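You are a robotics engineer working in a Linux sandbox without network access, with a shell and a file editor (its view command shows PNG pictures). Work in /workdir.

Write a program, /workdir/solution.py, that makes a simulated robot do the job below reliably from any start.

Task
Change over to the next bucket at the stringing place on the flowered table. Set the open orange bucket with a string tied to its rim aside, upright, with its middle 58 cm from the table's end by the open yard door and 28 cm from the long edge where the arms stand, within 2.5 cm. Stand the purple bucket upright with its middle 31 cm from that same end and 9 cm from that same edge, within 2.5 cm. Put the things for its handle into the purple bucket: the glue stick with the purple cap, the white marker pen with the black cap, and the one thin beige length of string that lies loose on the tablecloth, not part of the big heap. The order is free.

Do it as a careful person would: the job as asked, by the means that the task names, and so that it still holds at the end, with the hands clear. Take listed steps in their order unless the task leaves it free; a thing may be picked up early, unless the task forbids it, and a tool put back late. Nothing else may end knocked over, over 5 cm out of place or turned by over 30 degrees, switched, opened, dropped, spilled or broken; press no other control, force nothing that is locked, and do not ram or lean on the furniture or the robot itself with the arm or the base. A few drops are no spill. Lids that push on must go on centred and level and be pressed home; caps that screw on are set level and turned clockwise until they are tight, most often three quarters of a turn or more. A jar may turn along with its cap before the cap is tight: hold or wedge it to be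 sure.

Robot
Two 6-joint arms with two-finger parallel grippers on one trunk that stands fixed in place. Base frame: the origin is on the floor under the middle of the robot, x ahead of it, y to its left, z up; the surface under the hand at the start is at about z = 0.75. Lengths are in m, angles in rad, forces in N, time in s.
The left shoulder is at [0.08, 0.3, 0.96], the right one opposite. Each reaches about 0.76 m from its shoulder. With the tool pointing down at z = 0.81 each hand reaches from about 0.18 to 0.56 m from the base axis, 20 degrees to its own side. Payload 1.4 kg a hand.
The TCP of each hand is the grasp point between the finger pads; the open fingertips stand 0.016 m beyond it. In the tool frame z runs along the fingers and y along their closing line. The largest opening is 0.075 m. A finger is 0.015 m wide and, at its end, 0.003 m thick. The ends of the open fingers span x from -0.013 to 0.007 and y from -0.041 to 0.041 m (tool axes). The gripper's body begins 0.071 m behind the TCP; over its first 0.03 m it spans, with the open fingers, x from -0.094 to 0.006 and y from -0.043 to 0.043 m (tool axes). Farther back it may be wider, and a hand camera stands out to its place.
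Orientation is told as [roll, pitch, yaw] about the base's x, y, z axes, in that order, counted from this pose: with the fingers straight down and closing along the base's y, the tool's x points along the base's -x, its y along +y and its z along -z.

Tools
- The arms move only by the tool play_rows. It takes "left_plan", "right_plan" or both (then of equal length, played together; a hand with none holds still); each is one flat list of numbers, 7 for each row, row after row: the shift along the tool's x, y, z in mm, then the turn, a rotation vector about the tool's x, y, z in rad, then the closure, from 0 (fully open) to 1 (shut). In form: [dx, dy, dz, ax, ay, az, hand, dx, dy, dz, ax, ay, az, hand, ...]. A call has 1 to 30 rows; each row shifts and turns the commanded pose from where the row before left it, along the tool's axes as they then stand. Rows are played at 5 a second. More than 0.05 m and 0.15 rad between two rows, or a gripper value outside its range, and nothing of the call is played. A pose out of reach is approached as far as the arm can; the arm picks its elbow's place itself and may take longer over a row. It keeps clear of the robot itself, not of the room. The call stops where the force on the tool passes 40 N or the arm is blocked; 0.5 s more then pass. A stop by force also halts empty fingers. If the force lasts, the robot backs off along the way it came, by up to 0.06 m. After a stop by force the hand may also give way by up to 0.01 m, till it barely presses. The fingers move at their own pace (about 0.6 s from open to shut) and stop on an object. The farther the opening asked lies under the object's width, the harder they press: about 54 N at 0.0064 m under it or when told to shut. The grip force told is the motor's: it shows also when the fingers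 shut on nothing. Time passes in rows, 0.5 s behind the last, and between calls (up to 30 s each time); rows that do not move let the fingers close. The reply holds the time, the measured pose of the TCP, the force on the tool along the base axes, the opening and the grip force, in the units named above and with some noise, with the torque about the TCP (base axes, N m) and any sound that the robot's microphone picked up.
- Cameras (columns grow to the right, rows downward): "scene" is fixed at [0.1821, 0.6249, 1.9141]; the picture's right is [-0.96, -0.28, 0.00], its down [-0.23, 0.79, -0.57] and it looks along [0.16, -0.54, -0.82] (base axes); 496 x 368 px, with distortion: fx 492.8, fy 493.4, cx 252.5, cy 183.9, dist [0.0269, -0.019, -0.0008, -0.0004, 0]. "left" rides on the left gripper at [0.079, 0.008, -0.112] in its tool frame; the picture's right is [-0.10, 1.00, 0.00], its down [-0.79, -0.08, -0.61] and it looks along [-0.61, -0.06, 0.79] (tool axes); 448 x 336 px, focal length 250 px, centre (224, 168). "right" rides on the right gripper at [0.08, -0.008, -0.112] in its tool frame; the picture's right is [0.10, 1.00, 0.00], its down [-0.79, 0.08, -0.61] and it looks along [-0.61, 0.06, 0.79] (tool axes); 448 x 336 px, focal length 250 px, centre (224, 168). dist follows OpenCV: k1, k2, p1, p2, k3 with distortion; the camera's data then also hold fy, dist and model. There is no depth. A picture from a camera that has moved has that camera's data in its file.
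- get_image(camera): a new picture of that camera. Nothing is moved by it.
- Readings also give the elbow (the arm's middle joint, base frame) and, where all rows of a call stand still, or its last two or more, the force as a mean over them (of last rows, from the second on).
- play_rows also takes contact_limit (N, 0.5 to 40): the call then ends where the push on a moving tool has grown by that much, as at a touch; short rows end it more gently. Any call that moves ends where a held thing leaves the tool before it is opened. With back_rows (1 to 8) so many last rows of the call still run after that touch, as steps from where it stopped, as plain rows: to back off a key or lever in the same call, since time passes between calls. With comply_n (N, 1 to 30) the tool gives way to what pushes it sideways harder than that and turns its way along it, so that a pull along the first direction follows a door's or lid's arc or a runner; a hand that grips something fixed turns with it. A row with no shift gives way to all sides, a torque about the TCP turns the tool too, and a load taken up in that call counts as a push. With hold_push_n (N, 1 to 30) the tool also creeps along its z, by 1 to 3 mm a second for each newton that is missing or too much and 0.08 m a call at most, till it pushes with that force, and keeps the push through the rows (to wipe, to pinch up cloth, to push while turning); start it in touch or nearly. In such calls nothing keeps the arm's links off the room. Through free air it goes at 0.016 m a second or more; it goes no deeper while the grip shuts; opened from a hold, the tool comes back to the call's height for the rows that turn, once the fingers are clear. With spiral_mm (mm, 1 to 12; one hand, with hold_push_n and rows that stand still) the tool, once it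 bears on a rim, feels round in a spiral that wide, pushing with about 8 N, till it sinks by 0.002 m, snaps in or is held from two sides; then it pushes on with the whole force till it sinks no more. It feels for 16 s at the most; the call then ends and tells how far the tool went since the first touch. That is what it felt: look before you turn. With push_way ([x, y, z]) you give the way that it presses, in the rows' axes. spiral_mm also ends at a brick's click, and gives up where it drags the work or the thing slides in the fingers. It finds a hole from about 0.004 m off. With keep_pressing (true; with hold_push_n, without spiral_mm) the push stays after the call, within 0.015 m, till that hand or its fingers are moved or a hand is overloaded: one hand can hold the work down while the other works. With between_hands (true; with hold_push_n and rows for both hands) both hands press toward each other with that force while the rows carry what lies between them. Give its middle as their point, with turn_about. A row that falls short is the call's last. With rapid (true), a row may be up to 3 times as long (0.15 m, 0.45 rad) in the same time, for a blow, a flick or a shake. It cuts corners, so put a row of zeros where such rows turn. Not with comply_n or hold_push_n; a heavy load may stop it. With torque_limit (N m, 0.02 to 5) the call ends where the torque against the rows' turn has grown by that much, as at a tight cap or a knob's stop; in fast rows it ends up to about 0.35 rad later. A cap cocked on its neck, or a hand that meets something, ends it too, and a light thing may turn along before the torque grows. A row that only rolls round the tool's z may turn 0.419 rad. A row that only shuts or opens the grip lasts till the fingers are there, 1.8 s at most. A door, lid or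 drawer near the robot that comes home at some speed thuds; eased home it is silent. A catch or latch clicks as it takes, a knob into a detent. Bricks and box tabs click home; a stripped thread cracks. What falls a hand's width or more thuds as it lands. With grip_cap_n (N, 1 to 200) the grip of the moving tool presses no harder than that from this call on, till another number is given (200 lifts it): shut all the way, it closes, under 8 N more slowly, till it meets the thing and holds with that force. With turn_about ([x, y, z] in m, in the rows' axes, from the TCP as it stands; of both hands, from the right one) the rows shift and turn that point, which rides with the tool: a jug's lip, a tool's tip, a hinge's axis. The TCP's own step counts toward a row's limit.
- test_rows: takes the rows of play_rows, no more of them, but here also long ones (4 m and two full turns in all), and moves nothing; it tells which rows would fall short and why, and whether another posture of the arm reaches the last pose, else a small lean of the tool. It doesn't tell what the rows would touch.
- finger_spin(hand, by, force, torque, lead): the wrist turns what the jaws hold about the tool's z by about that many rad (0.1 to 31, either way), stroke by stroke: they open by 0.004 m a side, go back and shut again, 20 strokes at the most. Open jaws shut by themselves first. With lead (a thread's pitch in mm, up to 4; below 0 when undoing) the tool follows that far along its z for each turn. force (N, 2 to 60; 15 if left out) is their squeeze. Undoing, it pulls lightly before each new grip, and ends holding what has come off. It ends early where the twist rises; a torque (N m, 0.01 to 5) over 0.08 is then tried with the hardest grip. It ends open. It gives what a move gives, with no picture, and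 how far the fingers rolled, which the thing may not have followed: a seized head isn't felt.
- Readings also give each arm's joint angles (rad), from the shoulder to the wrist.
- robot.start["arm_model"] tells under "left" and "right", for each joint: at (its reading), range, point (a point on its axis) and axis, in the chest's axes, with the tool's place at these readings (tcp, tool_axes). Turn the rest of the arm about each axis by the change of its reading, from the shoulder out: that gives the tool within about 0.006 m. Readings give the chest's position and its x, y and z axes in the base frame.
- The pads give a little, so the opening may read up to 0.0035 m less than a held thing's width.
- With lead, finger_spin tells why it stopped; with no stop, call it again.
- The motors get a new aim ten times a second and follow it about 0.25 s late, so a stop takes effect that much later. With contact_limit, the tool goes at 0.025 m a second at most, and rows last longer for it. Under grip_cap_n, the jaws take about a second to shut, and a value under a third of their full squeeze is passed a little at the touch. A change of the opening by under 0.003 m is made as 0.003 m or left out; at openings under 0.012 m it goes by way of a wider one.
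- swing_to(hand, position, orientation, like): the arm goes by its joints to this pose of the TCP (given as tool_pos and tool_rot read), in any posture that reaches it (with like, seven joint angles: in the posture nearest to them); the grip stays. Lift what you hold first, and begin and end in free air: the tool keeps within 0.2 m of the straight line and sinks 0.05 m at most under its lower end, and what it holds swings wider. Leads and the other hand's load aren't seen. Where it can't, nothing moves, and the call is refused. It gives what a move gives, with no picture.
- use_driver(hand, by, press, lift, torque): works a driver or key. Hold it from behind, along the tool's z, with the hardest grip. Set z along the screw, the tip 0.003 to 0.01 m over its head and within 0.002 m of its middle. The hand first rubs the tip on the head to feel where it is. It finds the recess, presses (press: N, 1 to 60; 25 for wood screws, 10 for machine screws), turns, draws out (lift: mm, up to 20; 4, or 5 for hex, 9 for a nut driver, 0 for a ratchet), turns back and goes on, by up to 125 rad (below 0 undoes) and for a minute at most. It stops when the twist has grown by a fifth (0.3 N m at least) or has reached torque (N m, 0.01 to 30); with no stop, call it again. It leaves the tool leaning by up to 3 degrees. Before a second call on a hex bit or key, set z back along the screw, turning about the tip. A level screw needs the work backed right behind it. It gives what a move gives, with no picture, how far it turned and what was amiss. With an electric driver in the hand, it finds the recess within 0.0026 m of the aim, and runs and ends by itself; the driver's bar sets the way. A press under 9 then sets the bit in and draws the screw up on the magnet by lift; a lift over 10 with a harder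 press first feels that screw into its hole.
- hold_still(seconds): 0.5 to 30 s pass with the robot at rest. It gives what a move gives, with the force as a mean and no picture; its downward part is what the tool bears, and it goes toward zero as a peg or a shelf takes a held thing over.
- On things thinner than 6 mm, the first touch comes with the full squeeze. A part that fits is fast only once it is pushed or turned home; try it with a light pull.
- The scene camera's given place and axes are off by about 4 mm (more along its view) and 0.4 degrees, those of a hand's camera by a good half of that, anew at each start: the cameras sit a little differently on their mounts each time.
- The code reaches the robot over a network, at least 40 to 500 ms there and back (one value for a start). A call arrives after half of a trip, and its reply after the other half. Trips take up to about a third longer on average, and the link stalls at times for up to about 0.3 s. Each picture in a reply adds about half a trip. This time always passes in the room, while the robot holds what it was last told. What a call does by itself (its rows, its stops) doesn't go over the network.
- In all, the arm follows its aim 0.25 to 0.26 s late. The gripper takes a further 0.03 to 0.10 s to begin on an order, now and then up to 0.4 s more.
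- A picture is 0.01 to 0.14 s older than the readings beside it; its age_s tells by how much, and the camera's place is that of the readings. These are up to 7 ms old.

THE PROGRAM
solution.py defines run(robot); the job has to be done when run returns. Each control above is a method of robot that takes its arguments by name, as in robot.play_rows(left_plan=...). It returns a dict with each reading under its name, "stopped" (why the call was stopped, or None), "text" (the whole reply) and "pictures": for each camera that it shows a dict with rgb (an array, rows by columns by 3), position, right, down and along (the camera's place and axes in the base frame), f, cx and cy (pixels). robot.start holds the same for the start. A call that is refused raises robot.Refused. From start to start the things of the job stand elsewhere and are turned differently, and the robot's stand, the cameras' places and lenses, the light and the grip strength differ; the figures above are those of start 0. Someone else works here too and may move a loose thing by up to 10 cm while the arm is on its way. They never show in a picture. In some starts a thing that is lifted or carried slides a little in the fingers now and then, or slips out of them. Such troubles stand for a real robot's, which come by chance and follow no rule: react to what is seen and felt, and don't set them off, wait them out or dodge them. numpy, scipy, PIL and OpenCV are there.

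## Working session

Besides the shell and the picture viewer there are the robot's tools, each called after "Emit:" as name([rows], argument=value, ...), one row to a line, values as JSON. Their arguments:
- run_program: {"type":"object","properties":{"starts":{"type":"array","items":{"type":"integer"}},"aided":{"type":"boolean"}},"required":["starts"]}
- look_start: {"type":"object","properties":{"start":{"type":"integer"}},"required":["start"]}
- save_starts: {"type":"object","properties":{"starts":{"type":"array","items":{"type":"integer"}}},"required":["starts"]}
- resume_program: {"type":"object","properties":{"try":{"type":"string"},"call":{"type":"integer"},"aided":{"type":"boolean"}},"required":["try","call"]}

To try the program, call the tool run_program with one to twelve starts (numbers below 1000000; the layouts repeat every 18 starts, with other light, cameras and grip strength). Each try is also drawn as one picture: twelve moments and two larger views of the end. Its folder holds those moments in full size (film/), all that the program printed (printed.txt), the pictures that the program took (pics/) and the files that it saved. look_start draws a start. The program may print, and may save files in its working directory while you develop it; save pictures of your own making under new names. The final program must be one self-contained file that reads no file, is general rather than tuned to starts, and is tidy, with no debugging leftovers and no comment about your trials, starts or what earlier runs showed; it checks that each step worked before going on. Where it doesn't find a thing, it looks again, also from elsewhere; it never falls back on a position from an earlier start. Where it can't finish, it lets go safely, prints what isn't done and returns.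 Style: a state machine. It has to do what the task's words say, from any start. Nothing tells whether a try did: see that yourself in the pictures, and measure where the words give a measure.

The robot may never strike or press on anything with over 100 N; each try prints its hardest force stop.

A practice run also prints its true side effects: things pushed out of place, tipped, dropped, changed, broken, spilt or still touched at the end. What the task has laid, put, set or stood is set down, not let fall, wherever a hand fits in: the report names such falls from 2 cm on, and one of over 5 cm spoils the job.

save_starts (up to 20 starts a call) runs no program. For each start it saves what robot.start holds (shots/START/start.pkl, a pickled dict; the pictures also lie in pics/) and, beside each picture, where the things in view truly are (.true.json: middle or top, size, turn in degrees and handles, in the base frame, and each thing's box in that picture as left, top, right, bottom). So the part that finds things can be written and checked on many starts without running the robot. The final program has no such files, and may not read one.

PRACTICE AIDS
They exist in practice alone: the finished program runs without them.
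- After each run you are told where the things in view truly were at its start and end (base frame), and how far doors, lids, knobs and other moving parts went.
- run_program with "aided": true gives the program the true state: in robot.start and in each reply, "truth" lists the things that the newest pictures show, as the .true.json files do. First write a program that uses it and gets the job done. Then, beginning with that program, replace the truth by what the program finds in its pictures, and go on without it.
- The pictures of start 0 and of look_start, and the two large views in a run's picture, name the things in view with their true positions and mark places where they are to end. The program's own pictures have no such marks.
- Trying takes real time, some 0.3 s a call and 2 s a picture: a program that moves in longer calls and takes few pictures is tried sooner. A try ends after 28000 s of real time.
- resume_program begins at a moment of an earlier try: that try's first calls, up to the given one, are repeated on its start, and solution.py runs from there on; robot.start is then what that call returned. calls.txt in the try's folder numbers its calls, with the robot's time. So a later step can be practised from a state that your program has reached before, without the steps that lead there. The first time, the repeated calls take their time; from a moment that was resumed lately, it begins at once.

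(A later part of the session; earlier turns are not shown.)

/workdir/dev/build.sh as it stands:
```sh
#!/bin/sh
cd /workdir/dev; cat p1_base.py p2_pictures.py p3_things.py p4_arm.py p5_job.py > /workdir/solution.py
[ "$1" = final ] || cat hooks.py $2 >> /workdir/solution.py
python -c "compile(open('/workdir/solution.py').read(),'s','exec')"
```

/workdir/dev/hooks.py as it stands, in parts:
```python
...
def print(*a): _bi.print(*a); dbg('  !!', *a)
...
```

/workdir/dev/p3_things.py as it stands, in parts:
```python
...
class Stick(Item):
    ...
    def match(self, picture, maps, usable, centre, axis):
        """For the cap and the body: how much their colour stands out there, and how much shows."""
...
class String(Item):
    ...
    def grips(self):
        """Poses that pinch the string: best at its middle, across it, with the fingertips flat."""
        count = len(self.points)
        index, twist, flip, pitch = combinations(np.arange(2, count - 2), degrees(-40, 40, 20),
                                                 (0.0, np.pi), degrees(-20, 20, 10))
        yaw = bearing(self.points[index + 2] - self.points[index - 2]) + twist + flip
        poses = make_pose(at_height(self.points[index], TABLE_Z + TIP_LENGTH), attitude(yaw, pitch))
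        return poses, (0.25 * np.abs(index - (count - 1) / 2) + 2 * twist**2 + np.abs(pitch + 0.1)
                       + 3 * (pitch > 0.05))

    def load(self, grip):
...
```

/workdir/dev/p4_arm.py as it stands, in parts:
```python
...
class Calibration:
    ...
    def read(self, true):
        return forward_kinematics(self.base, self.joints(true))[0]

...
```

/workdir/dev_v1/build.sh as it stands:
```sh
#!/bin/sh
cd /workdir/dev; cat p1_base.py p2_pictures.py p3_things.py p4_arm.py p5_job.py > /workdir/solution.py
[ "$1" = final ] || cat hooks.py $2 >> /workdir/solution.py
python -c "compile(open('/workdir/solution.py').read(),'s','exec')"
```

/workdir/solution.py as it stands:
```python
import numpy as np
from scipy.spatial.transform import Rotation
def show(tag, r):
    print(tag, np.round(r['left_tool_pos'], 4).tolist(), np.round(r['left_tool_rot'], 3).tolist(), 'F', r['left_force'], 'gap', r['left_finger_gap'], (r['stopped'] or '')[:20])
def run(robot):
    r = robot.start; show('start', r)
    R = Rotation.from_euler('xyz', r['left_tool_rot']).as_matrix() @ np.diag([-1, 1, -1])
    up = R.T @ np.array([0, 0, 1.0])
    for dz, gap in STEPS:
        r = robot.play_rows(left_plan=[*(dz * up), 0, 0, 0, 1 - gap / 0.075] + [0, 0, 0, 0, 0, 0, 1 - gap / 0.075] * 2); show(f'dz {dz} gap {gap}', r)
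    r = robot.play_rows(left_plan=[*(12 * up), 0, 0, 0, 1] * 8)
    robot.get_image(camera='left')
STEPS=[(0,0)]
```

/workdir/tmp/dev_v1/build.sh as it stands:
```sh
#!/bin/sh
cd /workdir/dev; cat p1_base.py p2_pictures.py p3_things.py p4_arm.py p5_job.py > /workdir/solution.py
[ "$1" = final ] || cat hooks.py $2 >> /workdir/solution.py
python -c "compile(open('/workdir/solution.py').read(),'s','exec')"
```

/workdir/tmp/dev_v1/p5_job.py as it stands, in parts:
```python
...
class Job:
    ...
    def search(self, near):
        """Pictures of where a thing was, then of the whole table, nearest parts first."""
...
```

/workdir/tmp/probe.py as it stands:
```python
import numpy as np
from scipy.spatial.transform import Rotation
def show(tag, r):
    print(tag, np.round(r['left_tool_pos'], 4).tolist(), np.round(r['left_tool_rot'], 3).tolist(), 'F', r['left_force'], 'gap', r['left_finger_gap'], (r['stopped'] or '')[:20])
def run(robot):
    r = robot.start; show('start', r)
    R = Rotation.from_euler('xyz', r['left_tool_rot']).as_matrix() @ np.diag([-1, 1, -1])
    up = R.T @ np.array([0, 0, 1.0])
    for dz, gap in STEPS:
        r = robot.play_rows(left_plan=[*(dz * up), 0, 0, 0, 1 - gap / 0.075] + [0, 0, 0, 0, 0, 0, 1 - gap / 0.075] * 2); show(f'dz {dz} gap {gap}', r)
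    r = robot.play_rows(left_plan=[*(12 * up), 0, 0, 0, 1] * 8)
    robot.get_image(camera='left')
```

```bash
cd /workdir && python - <<'P'
import glob,re,collections
rows=[]
for f in sorted(glob.glob('/workdir/runs/0[123]*_*/dbg.txt')):
    L=open(f).read().split('\n'); n=0
    for i,l in enumerate(L):
        if l.startswith('GRIP_ITEM') and 'string' in l:
            blk=[];nxt=None
            for m in L[i+1:i+16]:
                if re.match(r'[A-Z_]{5,}',m): nxt=m.split()[0]; break
                blk.append(m)
            pl=[b for b in L[max(0,i-3):i] if b.startswith('   plan')]
            if not pl: continue
            m=re.search(r'plan (\S+) (\w+) \(\[(.*?)\], \[(.*?)\]',pl[0]); att=[float(x) for x in m[4].split(',')]
            pr=[b for b in blk if b.startswith('   press')]
            n+=1
            rows.append((f.split('/')[3],n,float(m[1]),m[2],round(att[0]),round(att[1]),nxt=='CARRY_ITEM',bool(pr),[b for b in blk if '!!' in b][:1]))
c=collections.defaultdict(lambda:[0,0])
for r in rows:
    if r[7]: c[r[5]][0]+=1; c[r[5]][1]+=not r[6]
print('pitch: tries, misses',dict(c))
for r in rows:
    if r[7] and (not r[6] or r[1]>1): print(r)
print('costs by pitch')
for p in sorted(c): print(p,sorted((r[4],r[2]) for r in rows if r[7] and r[5]==p)[::3])
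P
grep -n "TIP_LENGTH\b" dev/p1_base.py | head -3; grep -n "def hand_spheres" -A22 dev/p1_base.py dev/p3_things.py | cut -c1-140; grep -n "def attitude" -A8 dev/p1_base.py
```

```text
pitch: tries, misses {-10: [11, 0], 0: [70, 0], 10: [5, 1], -20: [35, 12]}
('012_start14', 2, 1.42, 'left', 118, -20, True, True, [])
('012_start7', 1, 1.06, 'left', -4, 10, False, True, ['  !! GRIP_ITEM: the loose string still lies on the table'])
('012_start7', 2, 1.08, 'left', -44, 10, True, True, [])
('014_start21', 1, 1.68, 'left', 123, -20, False, True, ['  !! GRIP_ITEM: the loose string still lies on the table'])
('014_start21', 2, 2.3, 'left', 101, -20, True, True, [])
('014_start22', 1, 1.96, 'left', 126, -20, False, True, ['  !! GRIP_ITEM: the loose string still lies on the table'])
('014_start22', 2, 1.98, 'left', 119, -10, True, True, [])
('017_start28', 1, 1.66, 'left', 129, -20, False, True, ['  !! GRIP_ITEM: the loose string still lies on the table'])
('017_start28', 2, 2.16, 'left', 102, -20, True, True, [])
('018_start2', 2, 0.5, 'left', 85, -20, True, True, [])
('018_start21', 2, 0.51, 'left', 112, -20, True, True, [])
('018_start34', 2, 0.47, 'left', 56, -10, True, True, [])
('019_start37', 1, 2.19, 'left', 126, -20, False, True, ['  !! GRIP_ITEM: the loose string still lies on the table'])
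('019_start37', 2, 2.21, 'left', 103, -20, True, True, [])
('019_start39', 2, 2.21, 'left', 127, -20, True, True, [])
('020_start301', 1, 1.34, 'left', 127, -20, False, True, ['  !! GRIP_ITEM: the loose string still lies on the table'])
('020_start301', 2, 1.56, 'left', 123, -10, True, True, [])
('020_start302', 1, 1.63, 'left', 127, -20, False, True, ['  !! GRIP_ITEM: the loose string still lies on the table'])
('020_start302', 2, 1.72, 'left', 120, -10, True, True, [])
('020_start309', 1, 1.83, 'left', 121, -20, False, True, ['  !! GRIP_ITEM: the loose string still lies on the table'])
('020_start309', 2, 2.19, 'left', -68, 0, True, True, [])
('020_start310', 1, 1.72, 'left', 121, -20, False, True, ['  !! GRIP_ITEM: the loose string still lies on the table'])
('020_start310', 2, 1.62, 'left', 110, -20, True, True, [])
('021_start49', 1, 1.37, 'left', 124, -20, False, True, ['  !! GRIP_ITEM: the loose string still lies on the table'])
('021_start49', 2, 1.26, 'left', -14, 0, True, True, [])
('022_start55', 1, 1.73, 'left', 124, -20, False, True, ['  !! GRIP_ITEM: the loose string still lies on the table'])
('022_start55', 2, 1.89, 'left', -78, 0, True, True, [])
('022_start57', 1, 1.85, 'left', 123, -20, False, True, ['  !! GRIP_ITEM: the loose string still lies on the table'])
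('022_start57', 2, 2.05, 'left', -78, 0, True, True, [])
('033_start579', 1, 1.86, 'left', 123, -20, False, True, ['  !! GRIP_ITEM: the loose string still lies on the table'])
('033_start579', 2, 1.99, 'left', -70, 0, True, True, [])
costs by pitch
-20 [(85, 0.5), (103, 2.21), (115, 1.74), (116, 1.94), (121, 1.72), (123, 1.68), (124, 1.37), (124, 1.77), (126, 1.96), (127, 1.29), (127, 2.21), (128, 1.73)]
-10 [(-135, 2.22), (56, 0.47), (117, 1.88), (121, 1.39)]
0 [(-78, 1.89), (-68, 2.19), (-55, 1.6), (-53, 1.66), (-50, 1.81), (-41, 1.26), (-26, 1.6), (-25, 1.63), (-24, 1.62), (-24, 1.75), (-23, 1.51), (-23, 1.78), (-22, 1.5), (-22, 1.85), (-21, 1.5), (-21, 1.55), (-21, 1.58), (-21, 1.64), (-21, 2.34), (-20, 1.64), (-19, 1.44), (-18, 2.0), (-15, 1.73), (30, 2.32)]
10 [(-44, 1.08), (-12, 1.03)]
37:TIP_LENGTH = 0.016
dev/p1_base.py:251:def hand_spheres(gap):
dev/p1_base.py-252-    """The fingers, the gripper's body and the camera, in the tool frame."""
dev/p1_base.py-253-    half = gap / 2
dev/p1_base.py-254-    finger = [(-0.001, 0.002, 0.013, 0.003), (-0.002, 0.003, 0.0, 0.005),
dev/p1_base.py-255-              (-0.016, 0.002, 0.0, 0.004), (-0.002, 0.006, -0.018, 0.007),
dev/p1_base.py-256-              (-0.03, 0.004, -0.016, 0.005), (-0.005, 0.011, -0.037, 0.01),
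dev/p1_base.py-257-              (-0.042, 0.006, -0.033, 0.007), (-0.056, 0.008, -0.048, 0.007)]
dev/p1_base.py-258-    rows = [(x, side * (half + y), z, r) for side in (-1, 1) for x, y, z, r in finger]
dev/p1_base.py-259-    for x in np.linspace(-0.08, -0.006, 5):
dev/p1_base.py-260-        rows += [(x, y * (half + 0.027), -0.06, 0.008) for y in (-1, -0.33, 0.33, 1)]
dev/p1_base.py-261-    for x in np.linspace(-0.086, -0.002, 5):
dev/p1_base.py-262-        rows += [(x, y, -0.078, 0.008) for y in (-0.035, 0.035)]
dev/p1_base.py-263-    rows += [(-0.044, 0.0, z, 0.032) for z in (-0.11, -0.14, -0.17)]
dev/p1_base.py-264-    rows += [(x, 0.0, -0.119 - 0.07 * x, 0.008) for x in np.linspace(0.0, 0.075, 6)]
dev/p1_base.py-265-    rows += [(0.091, y, -0.125, 0.018) for y in (-0.008, 0.008)]
dev/p1_base.py-266-    return np.array(rows)
dev/p1_base.py-267-
dev/p1_base.py-268-
dev/p1_base.py-269-# -------------------------------------------------------------------------------- kinematics
dev/p1_base.py-270-
dev/p1_base.py-271-def inverse_kinematics(base, poses):
dev/p1_base.py-272-    """Heading, shoulder, elbow, wrist pitch, lean and roll for each pose, whatever their limits."""
dev/p1_base.py-273-    axes = axes_of(poses)
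97:def attitude(yaw, pitch=0.0, roll=0.0):
98-    """Tool axes; with a positive pitch the fingers point away from the camera's side."""
99-    angles = np.stack(np.broadcast_arrays(roll, -np.asarray(pitch), yaw), -1)
100-    return Rotation.from_euler('xyz', angles).as_matrix() @ FINGERS_DOWN
101-
102-
103-def make_pose(position, axes):
104-    position, axes = np.asarray(position), np.asarray(axes)
105-    pose = np.zeros(np.broadcast_shapes(position.shape[:-1], axes.shape[:-2]) + (4, 4))
```

```bash
cd /workdir && cp dev/p3_things.py tmp/p3_v2.py && python - <<'P'
f='/workdir/dev/p3_things.py'; s=open(f).read()
a='''        return poses, (0.25 * np.abs(index - (count - 1) / 2) + 2 * twist**2 + np.abs(pitch + 0.1)
                       + 3 * (pitch > 0.05))
'''
b='''        tipped = np.abs(pitch + 0.1)
        return poses, (0.25 * np.abs(index - (count - 1) / 2) + 2 * twist**2 + tipped
                       + 3 * (tipped > 0.15))
'''
assert s.count(a)==1; open(f,'w').write(s.replace(a,b))
P
(cat tmp/probe.py; echo "STEPS=[(0,0.014)]") > solution.py
```

```text
(no output)
```

Emit:
resume_program(try="036_start720", call=89)

```text
start 720: the program ran to its end; ended at 206 s after 3 calls; force stops 0; side effects: string stack is still touched; picture: runs/042_start720/film.png
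truly, at the start (base frame, m): paper bucket with a string middle [0.4, -0.092, 0.826], turned -94.0 degrees; work table top [0.6, -0.29, 0.75], turned -90.0 degrees; paper bucket middle [0.59, -0.05, 0.825], turned -90.0 degrees; glue stick middle [0.374, -0.281, 0.798], turned 112.0 degrees; marker pen middle [0.37, -0.23, 0.759], turned 0.0 degrees; stray string middle [0.387, 0.221, 0.751]; bundle string middle [0.451, -0.373, 0.78]; bundle string middle [0.443, -0.377, 0.779]; bundle string middle [0.448, -0.376, 0.78]; bundle string middle [0.459, -0.366, 0.779]; string offcut middle [0.443, -0.326, 0.755]; bundle string middle [0.455, -0.374, 0.781]; bundle string middle [0.454, -0.372, 0.779]; bundle string middle [0.461, -0.368, 0.779]; bundle string middle [0.451, -0.377, 0.779]; bundle string middle [0.455, -0.371, 0.777]
truly, at the end (base frame, m): paper bucket with a string middle [0.581, -0.244, 0.826], turned -124.0 degrees; paper bucket middle [0.393, 0.03, 0.825], turned -71.0 degrees; glue stick middle [0.374, -0.281, 0.798], turned 112.0 degrees; marker pen middle [0.37, -0.23, 0.759], turned 0.0 degrees; stray string middle [0.367, 0.225, 0.792]; paper bucket middle [0.556, 0.139, 0.824], turned -45.0 degrees; paper bucket middle [0.556, 0.138, 0.832], turned -120.0 degrees; paper bucket middle [0.555, 0.138, 0.84], turned 15.0 degrees; paper bucket middle [0.556, 0.138, 0.849], turned -75.0 degrees; paper bucket middle [0.555, 0.138, 0.857], turned -150.0 degrees; paper bucket middle [0.555, 0.138, 0.865], turned -90.0 degrees; string offcut middle [0.362, -0.503, 0.782]; string offcut middle [0.376, -0.413, 0.766]; long loose string middle [0.452, -0.514, 0.803]; string heap middle [0.454, -0.512, 0.773]; bundle string middle [0.445, -0.385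, 0.78]
start [0.3475, 0.2247, 0.7656] [-0.031, 0.005, -0.503] F [-0.9, 0.9, 4.2] gap 0.0316 
dz 0 gap 0.014 [0.3486, 0.226, 0.7651] [-0.021, 0.003, -0.506] F [-0.5, -0.4, 4.7] gap 0.0139
```

```bash
cd /workdir && cat > solution.py <<'P'
def run(robot):
    r = robot.start
    print(r['clock'], r['left_force'], r['left_finger_gap'], r['stopped'])
P
```

```text
(no output)
```

Emit:
resume_program(try="036_start720", call=97)

```text
start 720: the program ran to its end; ended at 211 s after 0 calls; force stops 0; side effects: string stack is still touched; picture: runs/043_start720/film.png
truly, at the start (base frame, m): paper bucket with a string middle [0.4, -0.092, 0.826], turned -94.0 degrees; work table top [0.6, -0.29, 0.75], turned -90.0 degrees; paper bucket middle [0.59, -0.05, 0.825], turned -90.0 degrees; glue stick middle [0.374, -0.281, 0.798], turned 112.0 degrees; marker pen middle [0.37, -0.23, 0.759], turned 0.0 degrees; stray string middle [0.387, 0.221, 0.751]; bundle string middle [0.451, -0.373, 0.78]; bundle string middle [0.443, -0.377, 0.779]; bundle string middle [0.448, -0.376, 0.78]; bundle string middle [0.459, -0.366, 0.779]; string offcut middle [0.443, -0.326, 0.755]; bundle string middle [0.455, -0.374, 0.781]; bundle string middle [0.454, -0.372, 0.779]; bundle string middle [0.461, -0.368, 0.779]; bundle string middle [0.451, -0.377, 0.779]; bundle string middle [0.455, -0.371, 0.777]
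truly, at the end (base frame, m): paper bucket with a string middle [0.581, -0.244, 0.826], turned -124.0 degrees; paper bucket middle [0.393, 0.03, 0.825], turned -71.0 degrees; glue stick middle [0.374, -0.281, 0.798], turned 112.0 degrees; marker pen middle [0.37, -0.23, 0.759], turned 0.0 degrees; stray string middle [0.388, 0.222, 0.751]; paper bucket middle [0.556, 0.139, 0.824], turned -45.0 degrees; paper bucket middle [0.556, 0.138, 0.832], turned -120.0 degrees; paper bucket middle [0.555, 0.138, 0.84], turned 15.0 degrees; paper bucket middle [0.556, 0.138, 0.849], turned -75.0 degrees; paper bucket middle [0.555, 0.138, 0.857], turned -150.0 degrees; string offcut middle [0.362, -0.503, 0.782]; paper bucket middle [0.555, 0.138, 0.865], turned -90.0 degrees; string offcut middle [0.376, -0.413, 0.766]; long loose string middle [0.452, -0.514, 0.803]; string heap middle [0.454, -0.512, 0.773]; bundle string middle [0.445, -0.385, 0.78]
211.0 [-2.4, 1.6, 10.8] 0.0 None
```

Emit:
resume_program(try="036_start720", call=160)

```text
start 720: the program ran to its end; ended at 367 s after 0 calls; force stops 0; side effects: none; picture: runs/044_start720/film.png
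truly, at the start (base frame, m): paper bucket with a string middle [0.4, -0.092, 0.826], turned -94.0 degrees; work table top [0.6, -0.29, 0.75], turned -90.0 degrees; paper bucket middle [0.59, -0.05, 0.825], turned -90.0 degrees; glue stick middle [0.374, -0.281, 0.798], turned 112.0 degrees; marker pen middle [0.37, -0.23, 0.759], turned 0.0 degrees; stray string middle [0.387, 0.221, 0.751]; bundle string middle [0.451, -0.373, 0.78]; bundle string middle [0.443, -0.377, 0.779]; bundle string middle [0.448, -0.376, 0.78]; bundle string middle [0.459, -0.366, 0.779]; string offcut middle [0.443, -0.326, 0.755]; bundle string middle [0.455, -0.374, 0.781]; bundle string middle [0.454, -0.372, 0.779]; bundle string middle [0.461, -0.368, 0.779]; bundle string middle [0.451, -0.377, 0.779]; bundle string middle [0.455, -0.371, 0.777]
truly, at the end (base frame, m): paper bucket with a string middle [0.581, -0.244, 0.826], turned -124.0 degrees; paper bucket middle [0.392, 0.03, 0.825], turned -71.0 degrees; glue stick middle [0.37, 0.035, 0.807], turned -174.0 degrees; marker pen middle [0.37, -0.23, 0.759], turned 0.0 degrees; stray string middle [0.368, 0.023, 0.76]; paper bucket middle [0.555, 0.138, 0.865], turned -90.0 degrees; paper bucket middle [0.555, 0.138, 0.857], turned -150.0 degrees; paper bucket middle [0.556, 0.138, 0.849], turned -75.0 degrees; paper bucket middle [0.555, 0.138, 0.84], turned 15.0 degrees; paper bucket middle [0.556, 0.138, 0.832], turned -120.0 degrees; paper bucket middle [0.556, 0.139, 0.824], turned -45.0 degrees; handle string middle [0.532, -0.263, 0.853]; plastic bag middle [0.766, 0.066, 0.76]; bundle string middle [0.459, -0.366, 0.779]
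366.5 [0.1, 0.9, -0.3] 0.075 None
```

Emit:
resume_program(try="036_start720", call=204)

```text
start 720: the program ran to its end; ended at 481 s after 0 calls; force stops 1, the hardest at 40 N; side effects: none; picture: runs/045_start720/film.png
truly, at the start (base frame, m): paper bucket with a string middle [0.4, -0.092, 0.826], turned -94.0 degrees; work table top [0.6, -0.29, 0.75], turned -90.0 degrees; paper bucket middle [0.59, -0.05, 0.825], turned -90.0 degrees; glue stick middle [0.374, -0.281, 0.798], turned 112.0 degrees; marker pen middle [0.37, -0.23, 0.759], turned 0.0 degrees; stray string middle [0.387, 0.221, 0.751]; bundle string middle [0.451, -0.373, 0.78]; bundle string middle [0.443, -0.377, 0.779]; bundle string middle [0.448, -0.376, 0.78]; bundle string middle [0.459, -0.366, 0.779]; string offcut middle [0.443, -0.326, 0.755]; bundle string middle [0.455, -0.374, 0.781]; bundle string middle [0.454, -0.372, 0.779]; bundle string middle [0.461, -0.368, 0.779]; bundle string middle [0.451, -0.377, 0.779]; bundle string middle [0.455, -0.371, 0.777]
truly, at the end (base frame, m): paper bucket with a string middle [0.581, -0.244, 0.826], turned -124.0 degrees; paper bucket middle [0.391, 0.079, 0.825], turned -41.0 degrees; paper bucket middle [0.555, 0.138, 0.865], turned -90.0 degrees; paper bucket middle [0.555, 0.138, 0.857], turned -150.0 degrees; paper bucket middle [0.556, 0.138, 0.849], turned -75.0 degrees; paper bucket middle [0.555, 0.138, 0.84], turned 15.0 degrees; paper bucket middle [0.556, 0.138, 0.832], turned -120.0 degrees; paper bucket middle [0.556, 0.139, 0.824], turned -45.0 degrees; string offcut middle [0.362, -0.503, 0.782]; string offcut middle [0.376, -0.413, 0.766]; long loose string middle [0.452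, -0.514, 0.803]; string heap middle [0.454, -0.512, 0.773]; bundle string middle [0.445, -0.385, 0.78]; bundle string middle [0.441, -0.382, 0.778]; bundle string middle [0.447, -0.383, 0.78]; bundle string middle [0.447, -0.385, 0.779]
480.6 [-7.0, 2.7, -3.0] 0.075 None
```

Emit:
resume_program(try="036_start720", call=182)

```text
start 720: the program ran to its end; ended at 418 s after 0 calls; force stops 1, the hardest at 40 N; side effects: marker is still touched; picture: runs/046_start720/film.png
truly, at the start (base frame, m): paper bucket with a string middle [0.4, -0.092, 0.826], turned -94.0 degrees; work table top [0.6, -0.29, 0.75], turned -90.0 degrees; paper bucket middle [0.59, -0.05, 0.825], turned -90.0 degrees; glue stick middle [0.374, -0.281, 0.798], turned 112.0 degrees; marker pen middle [0.37, -0.23, 0.759], turned 0.0 degrees; stray string middle [0.387, 0.221, 0.751]; bundle string middle [0.451, -0.373, 0.78]; bundle string middle [0.443, -0.377, 0.779]; bundle string middle [0.448, -0.376, 0.78]; bundle string middle [0.459, -0.366, 0.779]; string offcut middle [0.443, -0.326, 0.755]; bundle string middle [0.455, -0.374, 0.781]; bundle string middle [0.454, -0.372, 0.779]; bundle string middle [0.461, -0.368, 0.779]; bundle string middle [0.451, -0.377, 0.779]; bundle string middle [0.455, -0.371, 0.777]
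truly, at the end (base frame, m): paper bucket with a string middle [0.581, -0.244, 0.826], turned -124.0 degrees; paper bucket middle [0.392, 0.03, 0.825], turned -71.0 degrees; glue stick middle [0.37, 0.035, 0.807], turned -174.0 degrees; marker pen middle [0.364, -0.233, 0.794], turned 0.0 degrees; string offcut middle [0.443, -0.326, 0.755]; string offcut middle [0.461, -0.307, 0.757]; bundle string middle [0.443, -0.377, 0.779]; string offcut middle [0.376, -0.413, 0.766]; bundle string middle [0.448, -0.376, 0.78]; bundle string middle [0.451, -0.373, 0.78]; bundle string middle [0.441, -0.382, 0.778]; bundle string middle [0.459, -0.366, 0.779]; bundle string middle [0.454, -0.372, 0.779]; bundle string middle [0.455, -0.371, 0.777]; bundle string middle [0.46, -0.367, 0.777]; bundle string middle [0.451, -0.377, 0.779]
418.0 [-0.3, 0.3, -0.4] 0.075 None
```

```bash
cd /workdir && cat > solution.py <<'P'
def show(r): print(r['clock'], r['right_tool_pos'], r['right_tool_rot'], r['right_force'], r['right_finger_gap'], r['stopped'])
def run(robot):
    show(robot.start)
    show(robot.play_rows(right_plan=[0, 0, 0, 0, 0, 0, 1] * 3))
P
python - <<'P'
import glob,re,numpy as np
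for what in ('marker','string'):
    v=[]
    for f in sorted(glob.glob('/workdir/runs/0[23]*_*/dbg.txt')):
        L=open(f).read().split('\n')
        for i,l in enumerate(L):
            if l.startswith('GRIP_ITEM') and what in l:
                fe=[b for b in L[i+1:i+5] if b.startswith('   feel')]
                if fe and '/' in fe[0]:
                    p=[float(x.split('/')[1]) for x in fe[0].split() if '/' in x]; v.append(p[-1]-np.median(p[1:4]))
    print(what,len(v),'push beyond friction at the end of feel_down',np.percentile(v,[0,10,50,75,90,97,100]).round(1))
P
```

```text
marker 71 push beyond friction at the end of feel_down [-0.1  1.5  2.9  3.5  4.6  5.7 10.8]
string 75 push beyond friction at the end of feel_down [ 1.3  2.9  5.   7.2  9.8 10.7 13.4]
```

Emit:
resume_program(try="036_start720", call=180)

```text
start 720: the program ran to its end; ended at 416 s after 1 calls; force stops 1, the hardest at 40 N; side effects: marker is still touched; picture: runs/047_start720/film.png
truly, at the start (base frame, m): paper bucket with a string middle [0.4, -0.092, 0.826], turned -94.0 degrees; work table top [0.6, -0.29, 0.75], turned -90.0 degrees; paper bucket middle [0.59, -0.05, 0.825], turned -90.0 degrees; glue stick middle [0.374, -0.281, 0.798], turned 112.0 degrees; marker pen middle [0.37, -0.23, 0.759], turned 0.0 degrees; stray string middle [0.387, 0.221, 0.751]; bundle string middle [0.451, -0.373, 0.78]; bundle string middle [0.443, -0.377, 0.779]; bundle string middle [0.448, -0.376, 0.78]; bundle string middle [0.459, -0.366, 0.779]; string offcut middle [0.443, -0.326, 0.755]; bundle string middle [0.455, -0.374, 0.781]; bundle string middle [0.454, -0.372, 0.779]; bundle string middle [0.461, -0.368, 0.779]; bundle string middle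 [0.451, -0.377, 0.779]; bundle string middle [0.455, -0.371, 0.777]
truly, at the end (base frame, m): paper bucket with a string middle [0.581, -0.244, 0.826], turned -124.0 degrees; paper bucket middle [0.392, 0.03, 0.825], turned -71.0 degrees; glue stick middle [0.37, 0.035, 0.807], turned -174.0 degrees; marker pen middle [0.37, -0.231, 0.759], turned 1.0 degrees; string offcut middle [0.443, -0.326, 0.755]; string offcut middle [0.461, -0.307, 0.757]; string offcut middle [0.376, -0.413, 0.766]; bundle string middle [0.443, -0.377, 0.779]; bundle string middle [0.451, -0.373, 0.78]; bundle string middle [0.448, -0.376, 0.78]; bundle string middle [0.441, -0.382, 0.778]; bundle string middle [0.459, -0.366, 0.779]; bundle string middle [0.454, -0.372, 0.779]; bundle string middle [0.455, -0.371, 0.777]; bundle string middle [0.46, -0.367, 0.777]; bundle string middle [0.451, -0.377, 0.779]
414.3 [0.3207, -0.2277, 0.7695] [0.061, -0.634, -0.101] [-0.9, 0.1, 1.5] 0.0369 stopped in row 1 (right hand): the force on the tool passed its limit at 40 N (the readings are from after the stop); the commanded pose is now the measured one
416.1 [0.3208, -0.2281, 0.7695] [0.057, -0.634, -0.101] [-0.8, -0.2, -0.9] 0.0155 None
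```

```bash
cd /workdir && sh dev/build.sh final && cp solution.py tmp/final_v3.py && diff tmp/final_v2.py solution.py; md5sum solution.py; awk 'length>100' solution.py | wc -l
```

```text
1046,1047c1046,1048
<         return poses, (0.25 * np.abs(index - (count - 1) / 2) + 2 * twist**2 + np.abs(pitch + 0.1)
<                        + 3 * (pitch > 0.05))
---
>         tipped = np.abs(pitch + 0.1)
>         return poses, (0.25 * np.abs(index - (count - 1) / 2) + 2 * twist**2 + tipped
>                        + 3 * (tipped > 0.15))
3d135b22fc699002a838c7165b692995  solution.py
0
```

Emit:
run_program(starts=[724,725,726,727,728,729,730,731,732,733,734,735])

```text
start 724: the program ran to its end; ended at 696 s after 351 calls; force stops 0; side effects: none; picture: runs/048_start724/film.png
truly, at the start (base frame, m): paper bucket with a string middle [0.415, 0.01, 0.826], turned -66.0 degrees; work table top [0.6, -0.19, 0.75], turned -90.0 degrees; paper bucket middle [0.59, 0.05, 0.825], turned -90.0 degrees; glue stick middle [0.379, -0.171, 0.798], turned -123.0 degrees; marker pen middle [0.37, -0.13, 0.759], turned 0.0 degrees; stray string middle [0.387, 0.321, 0.751]; bundle string middle [0.445, -0.285, 0.78]; bundle string middle [0.441, -0.282, 0.778]; bundle string middle [0.447, -0.283, 0.78]; bundle string middle [0.443, -0.277, 0.779]; bundle string middle [0.447, -0.285, 0.779]; bundle string middle [0.448, -0.276, 0.78]; bundle string middle [0.451, -0.277, 0.779]; bundle string middle [0.451, -0.273, 0.78]; string offcut middle [0.376, -0.313, 0.766]; bundle string middle [0.449, -0.276, 0.777]
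truly, at the end (base frame, m): paper bucket with a string middle [0.577, -0.131, 0.826], turned -87.0 degrees; work table top [0.6, -0.19, 0.75], turned -90.0 degrees; paper bucket middle [0.399, 0.133, 0.825], turned -89.0 degrees; glue stick middle [0.386, 0.134, 0.807], turned -5.0 degrees; marker pen middle [0.438, 0.141, 0.821], turned -177.0 degrees; stray string middle [0.381, 0.115, 0.76]; string offcut middle [0.362, -0.403, 0.782]; long loose string middle [0.452, -0.414, 0.803]; string heap middle [0.454, -0.412, 0.773]; string offcut middle [0.376, -0.313, 0.766]; tumbler middle [0.39, -0.73, 0.796], turned -90.0 degrees; bundle string middle [0.445, -0.285, 0.78]; bundle string middle [0.441, -0.282, 0.778]; bundle string middle [0.447, -0.285, 0.779]; bundle string middle [0.447, -0.283, 0.78]; bundle string middle [0.443, -0.277, 0.779]
CARRY_ITEM: the marker pen can not be set into the bucket as it is held
GRIP_ITEM: the right arm was stopped: stopped in row 6 (right hand): the held thing left the tool; the commanded pose is now the measured one
CARRY_ITEM: the marker pen can not be set into the bucket as it is held
CARRY_ITEM: the marker pen can not be set into the bucket as it is held
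CARRY_ITEM: the marker pen can not be set into the bucket as it is held
The job is done.

start 725: the program ran to its end; ended at 452 s after 253 calls; force stops 0; side effects: none; picture: runs/048_start725/film.png
truly, at the start (base frame, m): paper bucket with a string middle [0.365, -0.04, 0.826], turned -66.0 degrees; work table top [0.55, -0.24, 0.75], turned -90.0 degrees; paper bucket middle [0.54, 0.0, 0.825], turned -90.0 degrees; glue stick middle [0.33, -0.251, 0.798], turned -29.0 degrees; marker pen middle [0.32, -0.18, 0.759], turned 0.0 degrees; stray string middle [0.337, 0.271, 0.751]; bundle string middle [0.405, -0.324, 0.781]; bundle string middle [0.401, -0.323, 0.78]; bundle string middle [0.409, -0.316, 0.779]; bundle string middle [0.398, -0.326, 0.78]; bundle string middle [0.411, -0.318, 0.779]; bundle string middle [0.409, -0.321, 0.779]; bundle string middle [0.404, -0.322, 0.779]; bundle string middle [0.401, -0.327, 0.779]; bundle string middle [0.393, -0.327, 0.779]; bundle string middle [0.41, -0.317, 0.777]
truly, at the end (base frame, m): paper bucket with a string middle [0.53, -0.192, 0.826], turned -96.0 degrees; paper bucket middle [0.34, 0.082, 0.825], turned -73.0 degrees; glue stick middle [0.333, 0.05, 0.807], turned 122.0 degrees; marker pen middle [0.34, 0.08, 0.781], turned -23.0 degrees; stray string middle [0.308, 0.075, 0.759]; string offcut middle [0.312, -0.453, 0.782]; long loose string middle [0.402, -0.464, 0.803]; string heap middle [0.404, -0.462, 0.773]; string offcut middle [0.326, -0.363, 0.766]; bundle string middle [0.395, -0.335, 0.78]; bundle string middle [0.391, -0.332, 0.778]; bundle string middle [0.397, -0.335, 0.779]; bundle string middle [0.397, -0.333, 0.78]; bundle string middle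 [0.393, -0.327, 0.779]; bundle string middle [0.398, -0.326, 0.78]; bundle string middle [0.401, -0.327, 0.779]
The job is done.

start 726: the program ran to its end; ended at 498 s after 240 calls; force stops 0; side effects: marker pen was let fall 4 cm into its place; picture: runs/048_start726/film.png
truly, at the start (base frame, m): paper bucket with a string middle [0.387, -0.05, 0.826], turned 102.0 degrees; work table top [0.6, -0.24, 0.75], turned -90.0 degrees; paper bucket middle [0.59, 0.0, 0.825], turned -90.0 degrees; glue stick middle [0.362, -0.227, 0.798], turned 110.0 degrees; marker pen middle [0.37, -0.18, 0.759], turned 0.0 degrees; stray string middle [0.387, 0.271, 0.751]; bundle string middle [0.443, -0.327, 0.779]; bundle string middle [0.448, -0.326, 0.78]; bundle string middle [0.451, -0.323, 0.78]; bundle string middle [0.441, -0.332, 0.778]; bundle string middle [0.445, -0.335, 0.78]; bundle string middle [0.447, -0.333, 0.78]; bundle string middle [0.451, -0.327, 0.779]; bundle string middle [0.455, -0.324, 0.781]; bundle string middle [0.449, -0.326, 0.777]; bundle string middle [0.447, -0.335, 0.779]
truly, at the end (base frame, m): paper bucket with a string middle [0.578, -0.183, 0.826], turned 73.0 degrees; work table top [0.6, -0.24, 0.75], turned -90.0 degrees; paper bucket middle [0.384, 0.09, 0.825], turned -67.0 degrees; glue stick middle [0.34, 0.104, 0.808], turned 175.0 degrees; marker pen middle [0.385, 0.089, 0.779], turned 59.0 degrees; stray string middle [0.36, 0.074, 0.759]; string offcut middle [0.362, -0.453, 0.782]; long loose string middle [0.452, -0.464, 0.803]; string offcut middle [0.376, -0.363, 0.766]; string heap middle [0.454, -0.462, 0.773]; bundle string middle [0.445, -0.335, 0.78]; bundle string middle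 [0.441, -0.332, 0.778]; bundle string middle [0.447, -0.335, 0.779]; bundle string middle [0.447, -0.333, 0.78]; bundle string middle [0.443, -0.327, 0.779]; bundle string middle [0.448, -0.326, 0.78]
The job is done.

start 727: the program ran to its end; ended at 400 s after 215 calls; force stops 0; side effects: none; picture: runs/048_start727/film.png
truly, at the start (base frame, m): paper bucket with a string middle [0.365, -0.09, 0.826], turned -66.0 degrees; work table top [0.55, -0.29, 0.75], turned -90.0 degrees; paper bucket middle [0.54, -0.05, 0.825], turned -90.0 degrees; glue stick middle [0.307, -0.308, 0.798], turned -134.0 degrees; marker pen middle [0.32, -0.23, 0.759], turned 0.0 degrees; stray string middle [0.337, 0.221, 0.751]; bundle string middle [0.409, -0.366, 0.779]; bundle string middle [0.411, -0.368, 0.779]; bundle string middle [0.414, -0.366, 0.777]; bundle string middle [0.401, -0.373, 0.78]; bundle string middle [0.41, -0.367, 0.777]; bundle string middle [0.409, -0.371, 0.779]; bundle string middle [0.405, -0.374, 0.781]; bundle string middle [0.404, -0.372, 0.779]; bundle string middle [0.398, -0.376, 0.78]; bundle string middle [0.405, -0.371, 0.777]
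truly, at the end (base frame, m): paper bucket with a string middle [0.529, -0.232, 0.826], turned -92.0 degrees; paper bucket middle [0.339, 0.029, 0.825], turned -68.0 degrees; glue stick middle [0.324, -0.002, 0.807], turned 7.0 degrees; marker pen middle [0.34, 0.028, 0.782], turned -12.0 degrees; stray string middle [0.29, 0.039, 0.76]; string offcut middle [0.312, -0.503, 0.782]; long loose string middle [0.402, -0.514, 0.803]; string offcut middle [0.326, -0.413, 0.766]; string heap middle [0.404, -0.512, 0.773]; bundle string middle [0.395, -0.385, 0.78]; bundle string middle [0.391, -0.382, 0.778]; bundle string middle [0.397, -0.385, 0.779]; bundle string middle [0.397, -0.383, 0.78]; bundle string middle [0.393, -0.377, 0.779]; bundle string middle [0.398, -0.376, 0.78]; bundle string middle [0.401, -0.377, 0.779]
The job is done.

start 728: the program ran to its end; ended at 405 s after 224 calls; force stops 0; side effects: none; picture: runs/048_start728/film.png
truly, at the start (base frame, m): paper bucket with a string middle [0.346, -0.103, 0.826], turned 177.0 degrees; work table top [0.55, -0.29, 0.75], turned -90.0 degrees; paper bucket middle [0.54, -0.05, 0.825], turned -90.0 degrees; glue stick middle [0.273, -0.318, 0.798], turned 103.0 degrees; marker pen middle [0.32, -0.23, 0.759], turned 0.0 degrees; stray string middle [0.337, 0.221, 0.751]; bundle string middle [0.409, -0.366, 0.779]; bundle string middle [0.411, -0.368, 0.779]; bundle string middle [0.414, -0.366, 0.777]; bundle string middle [0.401, -0.373, 0.78]; bundle string middle [0.41, -0.367, 0.777]; bundle string middle [0.409, -0.371, 0.779]; bundle string middle [0.405, -0.374, 0.781]; string offcut middle [0.411, -0.307, 0.757]; bundle string middle [0.404, -0.372, 0.779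]; bundle string middle [0.398, -0.376, 0.78]
truly, at the end (base frame, m): paper bucket with a string middle [0.529, -0.244, 0.826], turned 150.0 degrees; paper bucket middle [0.339, 0.024, 0.825], turned -69.0 degrees; glue stick middle [0.318, -0.015, 0.807], turned 78.0 degrees; marker pen middle [0.34, 0.025, 0.78], turned -41.0 degrees; stray string middle [0.313, 0.006, 0.76]; string offcut middle [0.312, -0.503, 0.782]; long loose string middle [0.402, -0.514, 0.803]; string offcut middle [0.326, -0.413, 0.766]; string heap middle [0.404, -0.512, 0.773]; bundle string middle [0.395, -0.385, 0.78]; bundle string middle [0.391, -0.382, 0.778]; bundle string middle [0.397, -0.385, 0.779]; bundle string middle [0.397, -0.383, 0.78]; bundle string middle [0.393, -0.377, 0.779]; bundle string middle [0.398, -0.376, 0.78]; bundle string middle [0.401, -0.377, 0.779]
The job is done.

start 729: the program ran to its end; ended at 390 s after 221 calls; force stops 0; side effects: none; picture: runs/048_start729/film.png
truly, at the start (base frame, m): paper bucket with a string middle [0.365, -0.04, 0.826], turned -66.0 degrees; work table top [0.55, -0.24, 0.75], turned -90.0 degrees; paper bucket middle [0.54, 0.0, 0.825], turned -90.0 degrees; glue stick middle [0.271, -0.281, 0.798], turned 48.0 degrees; marker pen middle [0.32, -0.18, 0.759], turned 0.0 degrees; stray string middle [0.337, 0.271, 0.751]; string offcut middle [0.326, -0.363, 0.766]; bundle string middle [0.393, -0.327, 0.779]; bundle string middle [0.391, -0.332, 0.778]; bundle string middle [0.395, -0.335, 0.78]; bundle string middle [0.398, -0.326, 0.78]; bundle string middle [0.397, -0.333, 0.78]; bundle string middle [0.401, -0.323, 0.78]; bundle string middle [0.397, -0.335, 0.779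]; bundle string middle [0.399, -0.326, 0.777]; bundle string middle [0.401, -0.327, 0.779]
truly, at the end (base frame, m): paper bucket with a string middle [0.529, -0.192, 0.826], turned -92.0 degrees; paper bucket middle [0.338, 0.08, 0.825], turned -67.0 degrees; glue stick middle [0.313, 0.045, 0.807], turned 179.0 degrees; marker pen middle [0.337, 0.077, 0.78], turned -19.0 degrees; stray string middle [0.32, 0.067, 0.76]; string offcut middle [0.312, -0.453, 0.782]; long loose string middle [0.402, -0.464, 0.803]; string heap middle [0.404, -0.462, 0.773]; string offcut middle [0.326, -0.363, 0.766]; bundle string middle [0.395, -0.335, 0.78]; bundle string middle [0.391, -0.332, 0.778]; bundle string middle [0.397, -0.335, 0.779]; bundle string middle [0.397, -0.333, 0.78]; bundle string middle [0.393, -0.327, 0.779]; bundle string middle [0.398, -0.326, 0.78]; bundle string middle [0.401, -0.327, 0.779]
The job is done.

start 730: the program ran to its end; ended at 417 s after 222 calls; force stops 0; side effects: none; picture: runs/048_start730/film.png
truly, at the start (base frame, m): paper bucket with a string middle [0.315, 0.01, 0.826], turned -66.0 degrees; work table top [0.5, -0.19, 0.75], turned -90.0 degrees; paper bucket middle [0.49, 0.05, 0.825], turned -90.0 degrees; glue stick middle [0.218, -0.2, 0.798], turned 66.0 degrees; marker pen middle [0.281, -0.129, 0.759], turned 180.0 degrees; stray string middle [0.287, 0.321, 0.751]; string offcut middle [0.401, -0.31, 0.791]; bundle string middle [0.355, -0.274, 0.781]; bundle string middle [0.359, -0.271, 0.779]; bundle string middle [0.361, -0.268, 0.779]; bundle string middle [0.351, -0.277, 0.779]; bundle string middle [0.359, -0.266, 0.779]; bundle string middle [0.351, -0.273, 0.78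]; bundle string middle [0.347, -0.283, 0.78]; bundle string middle [0.353, -0.277, 0.778]; bundle string middle [0.364, -0.266, 0.777]
truly, at the end (base frame, m): paper bucket with a string middle [0.481, -0.14, 0.826], turned -107.0 degrees; work table top [0.5, -0.19, 0.75], turned -90.0 degrees; paper bucket middle [0.289, 0.13, 0.825], turned -69.0 degrees; glue stick middle [0.269, 0.094, 0.807], turned 142.0 degrees; marker pen middle [0.29, 0.131, 0.78], turned 180.0 degrees; stray string middle [0.314, 0.168, 0.76]; string offcut middle [0.262, -0.403, 0.782]; long loose string middle [0.352, -0.414, 0.803]; string heap middle [0.354, -0.412, 0.773]; string offcut middle [0.276, -0.313, 0.766]; tumbler middle [0.29, -0.73, 0.796], turned -90.0 degrees; bundle string middle [0.345, -0.285, 0.78]; string offcut middle [0.401, -0.31, 0.791]; bundle string middle [0.347, -0.285, 0.779]; bundle string middle [0.347, -0.283, 0.78]; bundle string middle [0.341, -0.282, 0.778]
The job is done.

start 731: the program ran to its end; ended at 387 s after 204 calls; force stops 0; side effects: none; picture: runs/048_start731/film.png
truly, at the start (base frame, m): paper bucket with a string middle [0.415, -0.04, 0.826], turned -66.0 degrees; work table top [0.6, -0.24, 0.75], turned -90.0 degrees; paper bucket middle [0.59, 0.0, 0.825], turned -90.0 degrees; glue stick middle [0.367, -0.235, 0.798], turned -98.0 degrees; marker pen middle [0.37, -0.18, 0.759], turned 0.0 degrees; stray string middle [0.387, 0.271, 0.751]; bundle string middle [0.443, -0.327, 0.779]; bundle string middle [0.448, -0.326, 0.78]; bundle string middle [0.441, -0.332, 0.778]; bundle string middle [0.445, -0.335, 0.78]; bundle string middle [0.451, -0.323, 0.78]; bundle string middle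 [0.447, -0.333, 0.78]; bundle string middle [0.451, -0.327, 0.779]; bundle string middle [0.455, -0.324, 0.781]; bundle string middle [0.447, -0.335, 0.779]; bundle string middle [0.449, -0.326, 0.777]
truly, at the end (base frame, m): paper bucket with a string middle [0.581, -0.188, 0.826], turned -95.0 degrees; paper bucket middle [0.392, 0.084, 0.825], turned -72.0 degrees; glue stick middle [0.356, 0.095, 0.807], turned -32.0 degrees; marker pen middle [0.393, 0.083, 0.78], turned 69.0 degrees; stray string middle [0.352, 0.096, 0.759]; string offcut middle [0.362, -0.453, 0.782]; long loose string middle [0.452, -0.464, 0.803]; string offcut middle [0.376, -0.363, 0.766]; string heap middle [0.454, -0.462, 0.773]; bundle string middle [0.445, -0.335, 0.78]; bundle string middle [0.441, -0.332, 0.778]; bundle string middle [0.447, -0.335, 0.779]; bundle string middle [0.447, -0.333, 0.78]; bundle string middle [0.443, -0.327, 0.779]; bundle string middle [0.448, -0.326, 0.78]; bundle string middle [0.451, -0.327, 0.779]
The job is done.

start 732: the program ran to its end; ended at 403 s after 220 calls; force stops 0; side effects: none; picture: runs/048_start732/film.png
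truly, at the start (base frame, m): paper bucket with a string middle [0.365, -0.09, 0.826], turned -66.0 degrees; work table top [0.55, -0.29, 0.75], turned -90.0 degrees; paper bucket middle [0.54, -0.05, 0.825], turned -90.0 degrees; glue stick middle [0.292, -0.302, 0.798], turned 155.0 degrees; marker pen middle [0.32, -0.23, 0.759], turned 0.0 degrees; stray string middle [0.337, 0.221, 0.751]; bundle string middle [0.409, -0.366, 0.779]; bundle string middle [0.411, -0.368, 0.779]; bundle string middle [0.414, -0.366, 0.777]; bundle string middle [0.401, -0.373, 0.78]; bundle string middle [0.41, -0.367, 0.777]; bundle string middle [0.409, -0.371, 0.779]; bundle string middle [0.405, -0.374, 0.781]; bundle string middle [0.404, -0.372, 0.779]; bundle string middle [0.398, -0.376, 0.78]; bundle string middle [0.405, -0.371, 0.777]
truly, at the end (base frame, m): paper bucket with a string middle [0.53, -0.236, 0.826], turned -95.0 degrees; paper bucket middle [0.344, 0.032, 0.825], turned -68.0 degrees; glue stick middle [0.328, -0.001, 0.807], turned -65.0 degrees; marker pen middle [0.345, 0.032, 0.783], turned -10.0 degrees; stray string middle [0.298, 0.04, 0.76]; string offcut middle [0.312, -0.503, 0.782]; long loose string middle [0.402, -0.514, 0.803]; string offcut middle [0.326, -0.413, 0.766]; string heap middle [0.404, -0.512, 0.773]; bundle string middle [0.395, -0.385, 0.78]; bundle string middle [0.391, -0.382, 0.778]; bundle string middle [0.397, -0.385, 0.779]; bundle string middle [0.397, -0.383, 0.78]; bundle string middle [0.393, -0.377, 0.779]; bundle string middle [0.398, -0.376, 0.78]; bundle string middle [0.401, -0.377, 0.779]
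The job is done.

start 733: the program ran to its end; ended at 486 s after 234 calls; force stops 0; side effects: none; picture: runs/048_start733/film.png
truly, at the start (base frame, m): paper bucket with a string middle [0.365, 0.01, 0.826], turned -66.0 degrees; work table top [0.55, -0.19, 0.75], turned -90.0 degrees; paper bucket middle [0.54, 0.05, 0.825], turned -90.0 degrees; glue stick middle [0.262, -0.205, 0.798], turned 159.0 degrees; marker pen middle [0.32, -0.13, 0.759], turned 0.0 degrees; stray string middle [0.337, 0.321, 0.751]; bundle string middle [0.395, -0.285, 0.78]; bundle string middle [0.397, -0.283, 0.78]; bundle string middle [0.397, -0.285, 0.779]; bundle string middle [0.398, -0.276, 0.78]; bundle string middle [0.405, -0.274, 0.781]; bundle string middle [0.401, -0.277, 0.779]; bundle string middle [0.393, -0.277, 0.779]; bundle string middle [0.401, -0.273, 0.78]; string offcut middle [0.451, -0.31, 0.791]; bundle string middle [0.391, -0.282, 0.778]
truly, at the end (base frame, m): paper bucket with a string middle [0.532, -0.143, 0.826], turned -93.0 degrees; paper bucket middle [0.341, 0.124, 0.825], turned -97.0 degrees; glue stick middle [0.339, 0.086, 0.807], turned -55.0 degrees; marker pen middle [0.342, 0.125, 0.78], turned -3.0 degrees; stray string middle [0.308, 0.128, 0.759]; string offcut middle [0.312, -0.403, 0.782]; long loose string middle [0.402, -0.414, 0.803]; string heap middle [0.404, -0.412, 0.773]; string offcut middle [0.326, -0.313, 0.766]; tumbler middle [0.34, -0.73, 0.796], turned -90.0 degrees; bundle string middle [0.395, -0.285, 0.78]; bundle string middle [0.391, -0.282, 0.778]; bundle string middle [0.397, -0.285, 0.779]; bundle string middle [0.397, -0.283, 0.78]; bundle string middle [0.393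, -0.277, 0.779]; bundle string middle [0.398, -0.276, 0.78]
STOW_ITEM: the glue stick met something above the floor of the bucket
The job is done.

start 734: the program ran to its end; ended at 442 s after 221 calls; force stops 0; side effects: none; picture: runs/048_start734/film.png
truly, at the start (base frame, m): paper bucket with a string middle [0.365, 0.01, 0.826], turned -66.0 degrees; work table top [0.55, -0.19, 0.75], turned -90.0 degrees; paper bucket middle [0.54, 0.05, 0.825], turned -90.0 degrees; glue stick middle [0.299, -0.176, 0.798], turned -173.0 degrees; marker pen middle [0.32, -0.13, 0.759], turned 0.0 degrees; stray string middle [0.337, 0.321, 0.751]; bundle string middle [0.395, -0.285, 0.78]; bundle string middle [0.397, -0.283, 0.78]; bundle string middle [0.398, -0.276, 0.78]; bundle string middle [0.397, -0.285, 0.779]; bundle string middle [0.405, -0.274, 0.781]; bundle string middle [0.401, -0.277, 0.779]; bundle string middle [0.393, -0.277, 0.779]; bundle string middle [0.401, -0.273, 0.78]; bundle string middle [0.391, -0.282, 0.778]; string offcut middle [0.451, -0.31, 0.791]
truly, at the end (base frame, m): paper bucket with a string middle [0.531, -0.142, 0.826], turned -122.0 degrees; paper bucket middle [0.342, 0.129, 0.825], turned -72.0 degrees; glue stick middle [0.346, 0.092, 0.808], turned -12.0 degrees; marker pen middle [0.344, 0.128, 0.78], turned 43.0 degrees; stray string middle [0.327, 0.093, 0.759]; string offcut middle [0.312, -0.403, 0.782]; long loose string middle [0.402, -0.414, 0.803]; string heap middle [0.404, -0.412, 0.773]; string offcut middle [0.326, -0.313, 0.766]; tumbler middle [0.34, -0.73, 0.796], turned -90.0 degrees; bundle string middle [0.395, -0.285, 0.78]; bundle string middle [0.391,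 -0.282, 0.778]; bundle string middle [0.397, -0.285, 0.779]; bundle string middle [0.397, -0.283, 0.78]; bundle string middle [0.393, -0.277, 0.779]; bundle string middle [0.398, -0.276, 0.78]
The job is done.

start 735: the program ran to its end; ended at 411 s after 220 calls; force stops 0; side effects: none; picture: runs/048_start735/film.png
truly, at the start (base frame, m): paper bucket with a string middle [0.365, -0.04, 0.826], turned -66.0 degrees; work table top [0.55, -0.24, 0.75], turned -90.0 degrees; paper bucket middle [0.54, 0.0, 0.825], turned -90.0 degrees; glue stick middle [0.282, -0.258, 0.798], turned 45.0 degrees; marker pen middle [0.32, -0.18, 0.759], turned 0.0 degrees; stray string middle [0.337, 0.271, 0.751]; bundle string middle [0.405, -0.324, 0.781]; bundle string middle [0.401, -0.323, 0.78]; bundle string middle [0.398, -0.326, 0.78]; bundle string middle [0.409, -0.316, 0.779]; bundle string middle [0.411, -0.318, 0.779]; bundle string middle [0.409, -0.321, 0.779]; bundle string middle [0.401, -0.327, 0.779]; bundle string middle [0.393, -0.327, 0.779]; bundle string middle [0.404, -0.322, 0.779]; bundle string middle [0.397, -0.333, 0.78]
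truly, at the end (base frame, m): paper bucket with a string middle [0.529, -0.211, 0.826], turned -97.0 degrees; work table top [0.55, -0.24, 0.75], turned -90.0 degrees; paper bucket middle [0.338, 0.064, 0.825], turned -69.0 degrees; glue stick middle [0.33, 0.028, 0.807], turned -157.0 degrees; marker pen middle [0.339, 0.064, 0.78], turned 13.0 degrees; stray string middle [0.313, 0.07, 0.759]; string offcut middle [0.312, -0.453, 0.782]; long loose string middle [0.402, -0.464, 0.803]; string heap middle [0.404, -0.462, 0.773]; string offcut middle [0.326, -0.363, 0.766]; bundle string middle [0.395, -0.335, 0.78]; bundle string middle [0.391, -0.332, 0.778]; bundle string middle [0.397, -0.335, 0.779]; bundle string middle [0.397, -0.333, 0.78]; bundle string middle [0.393, -0.327, 0.779]; bundle string middle [0.398, -0.326, 0.78]
The job is done.
```

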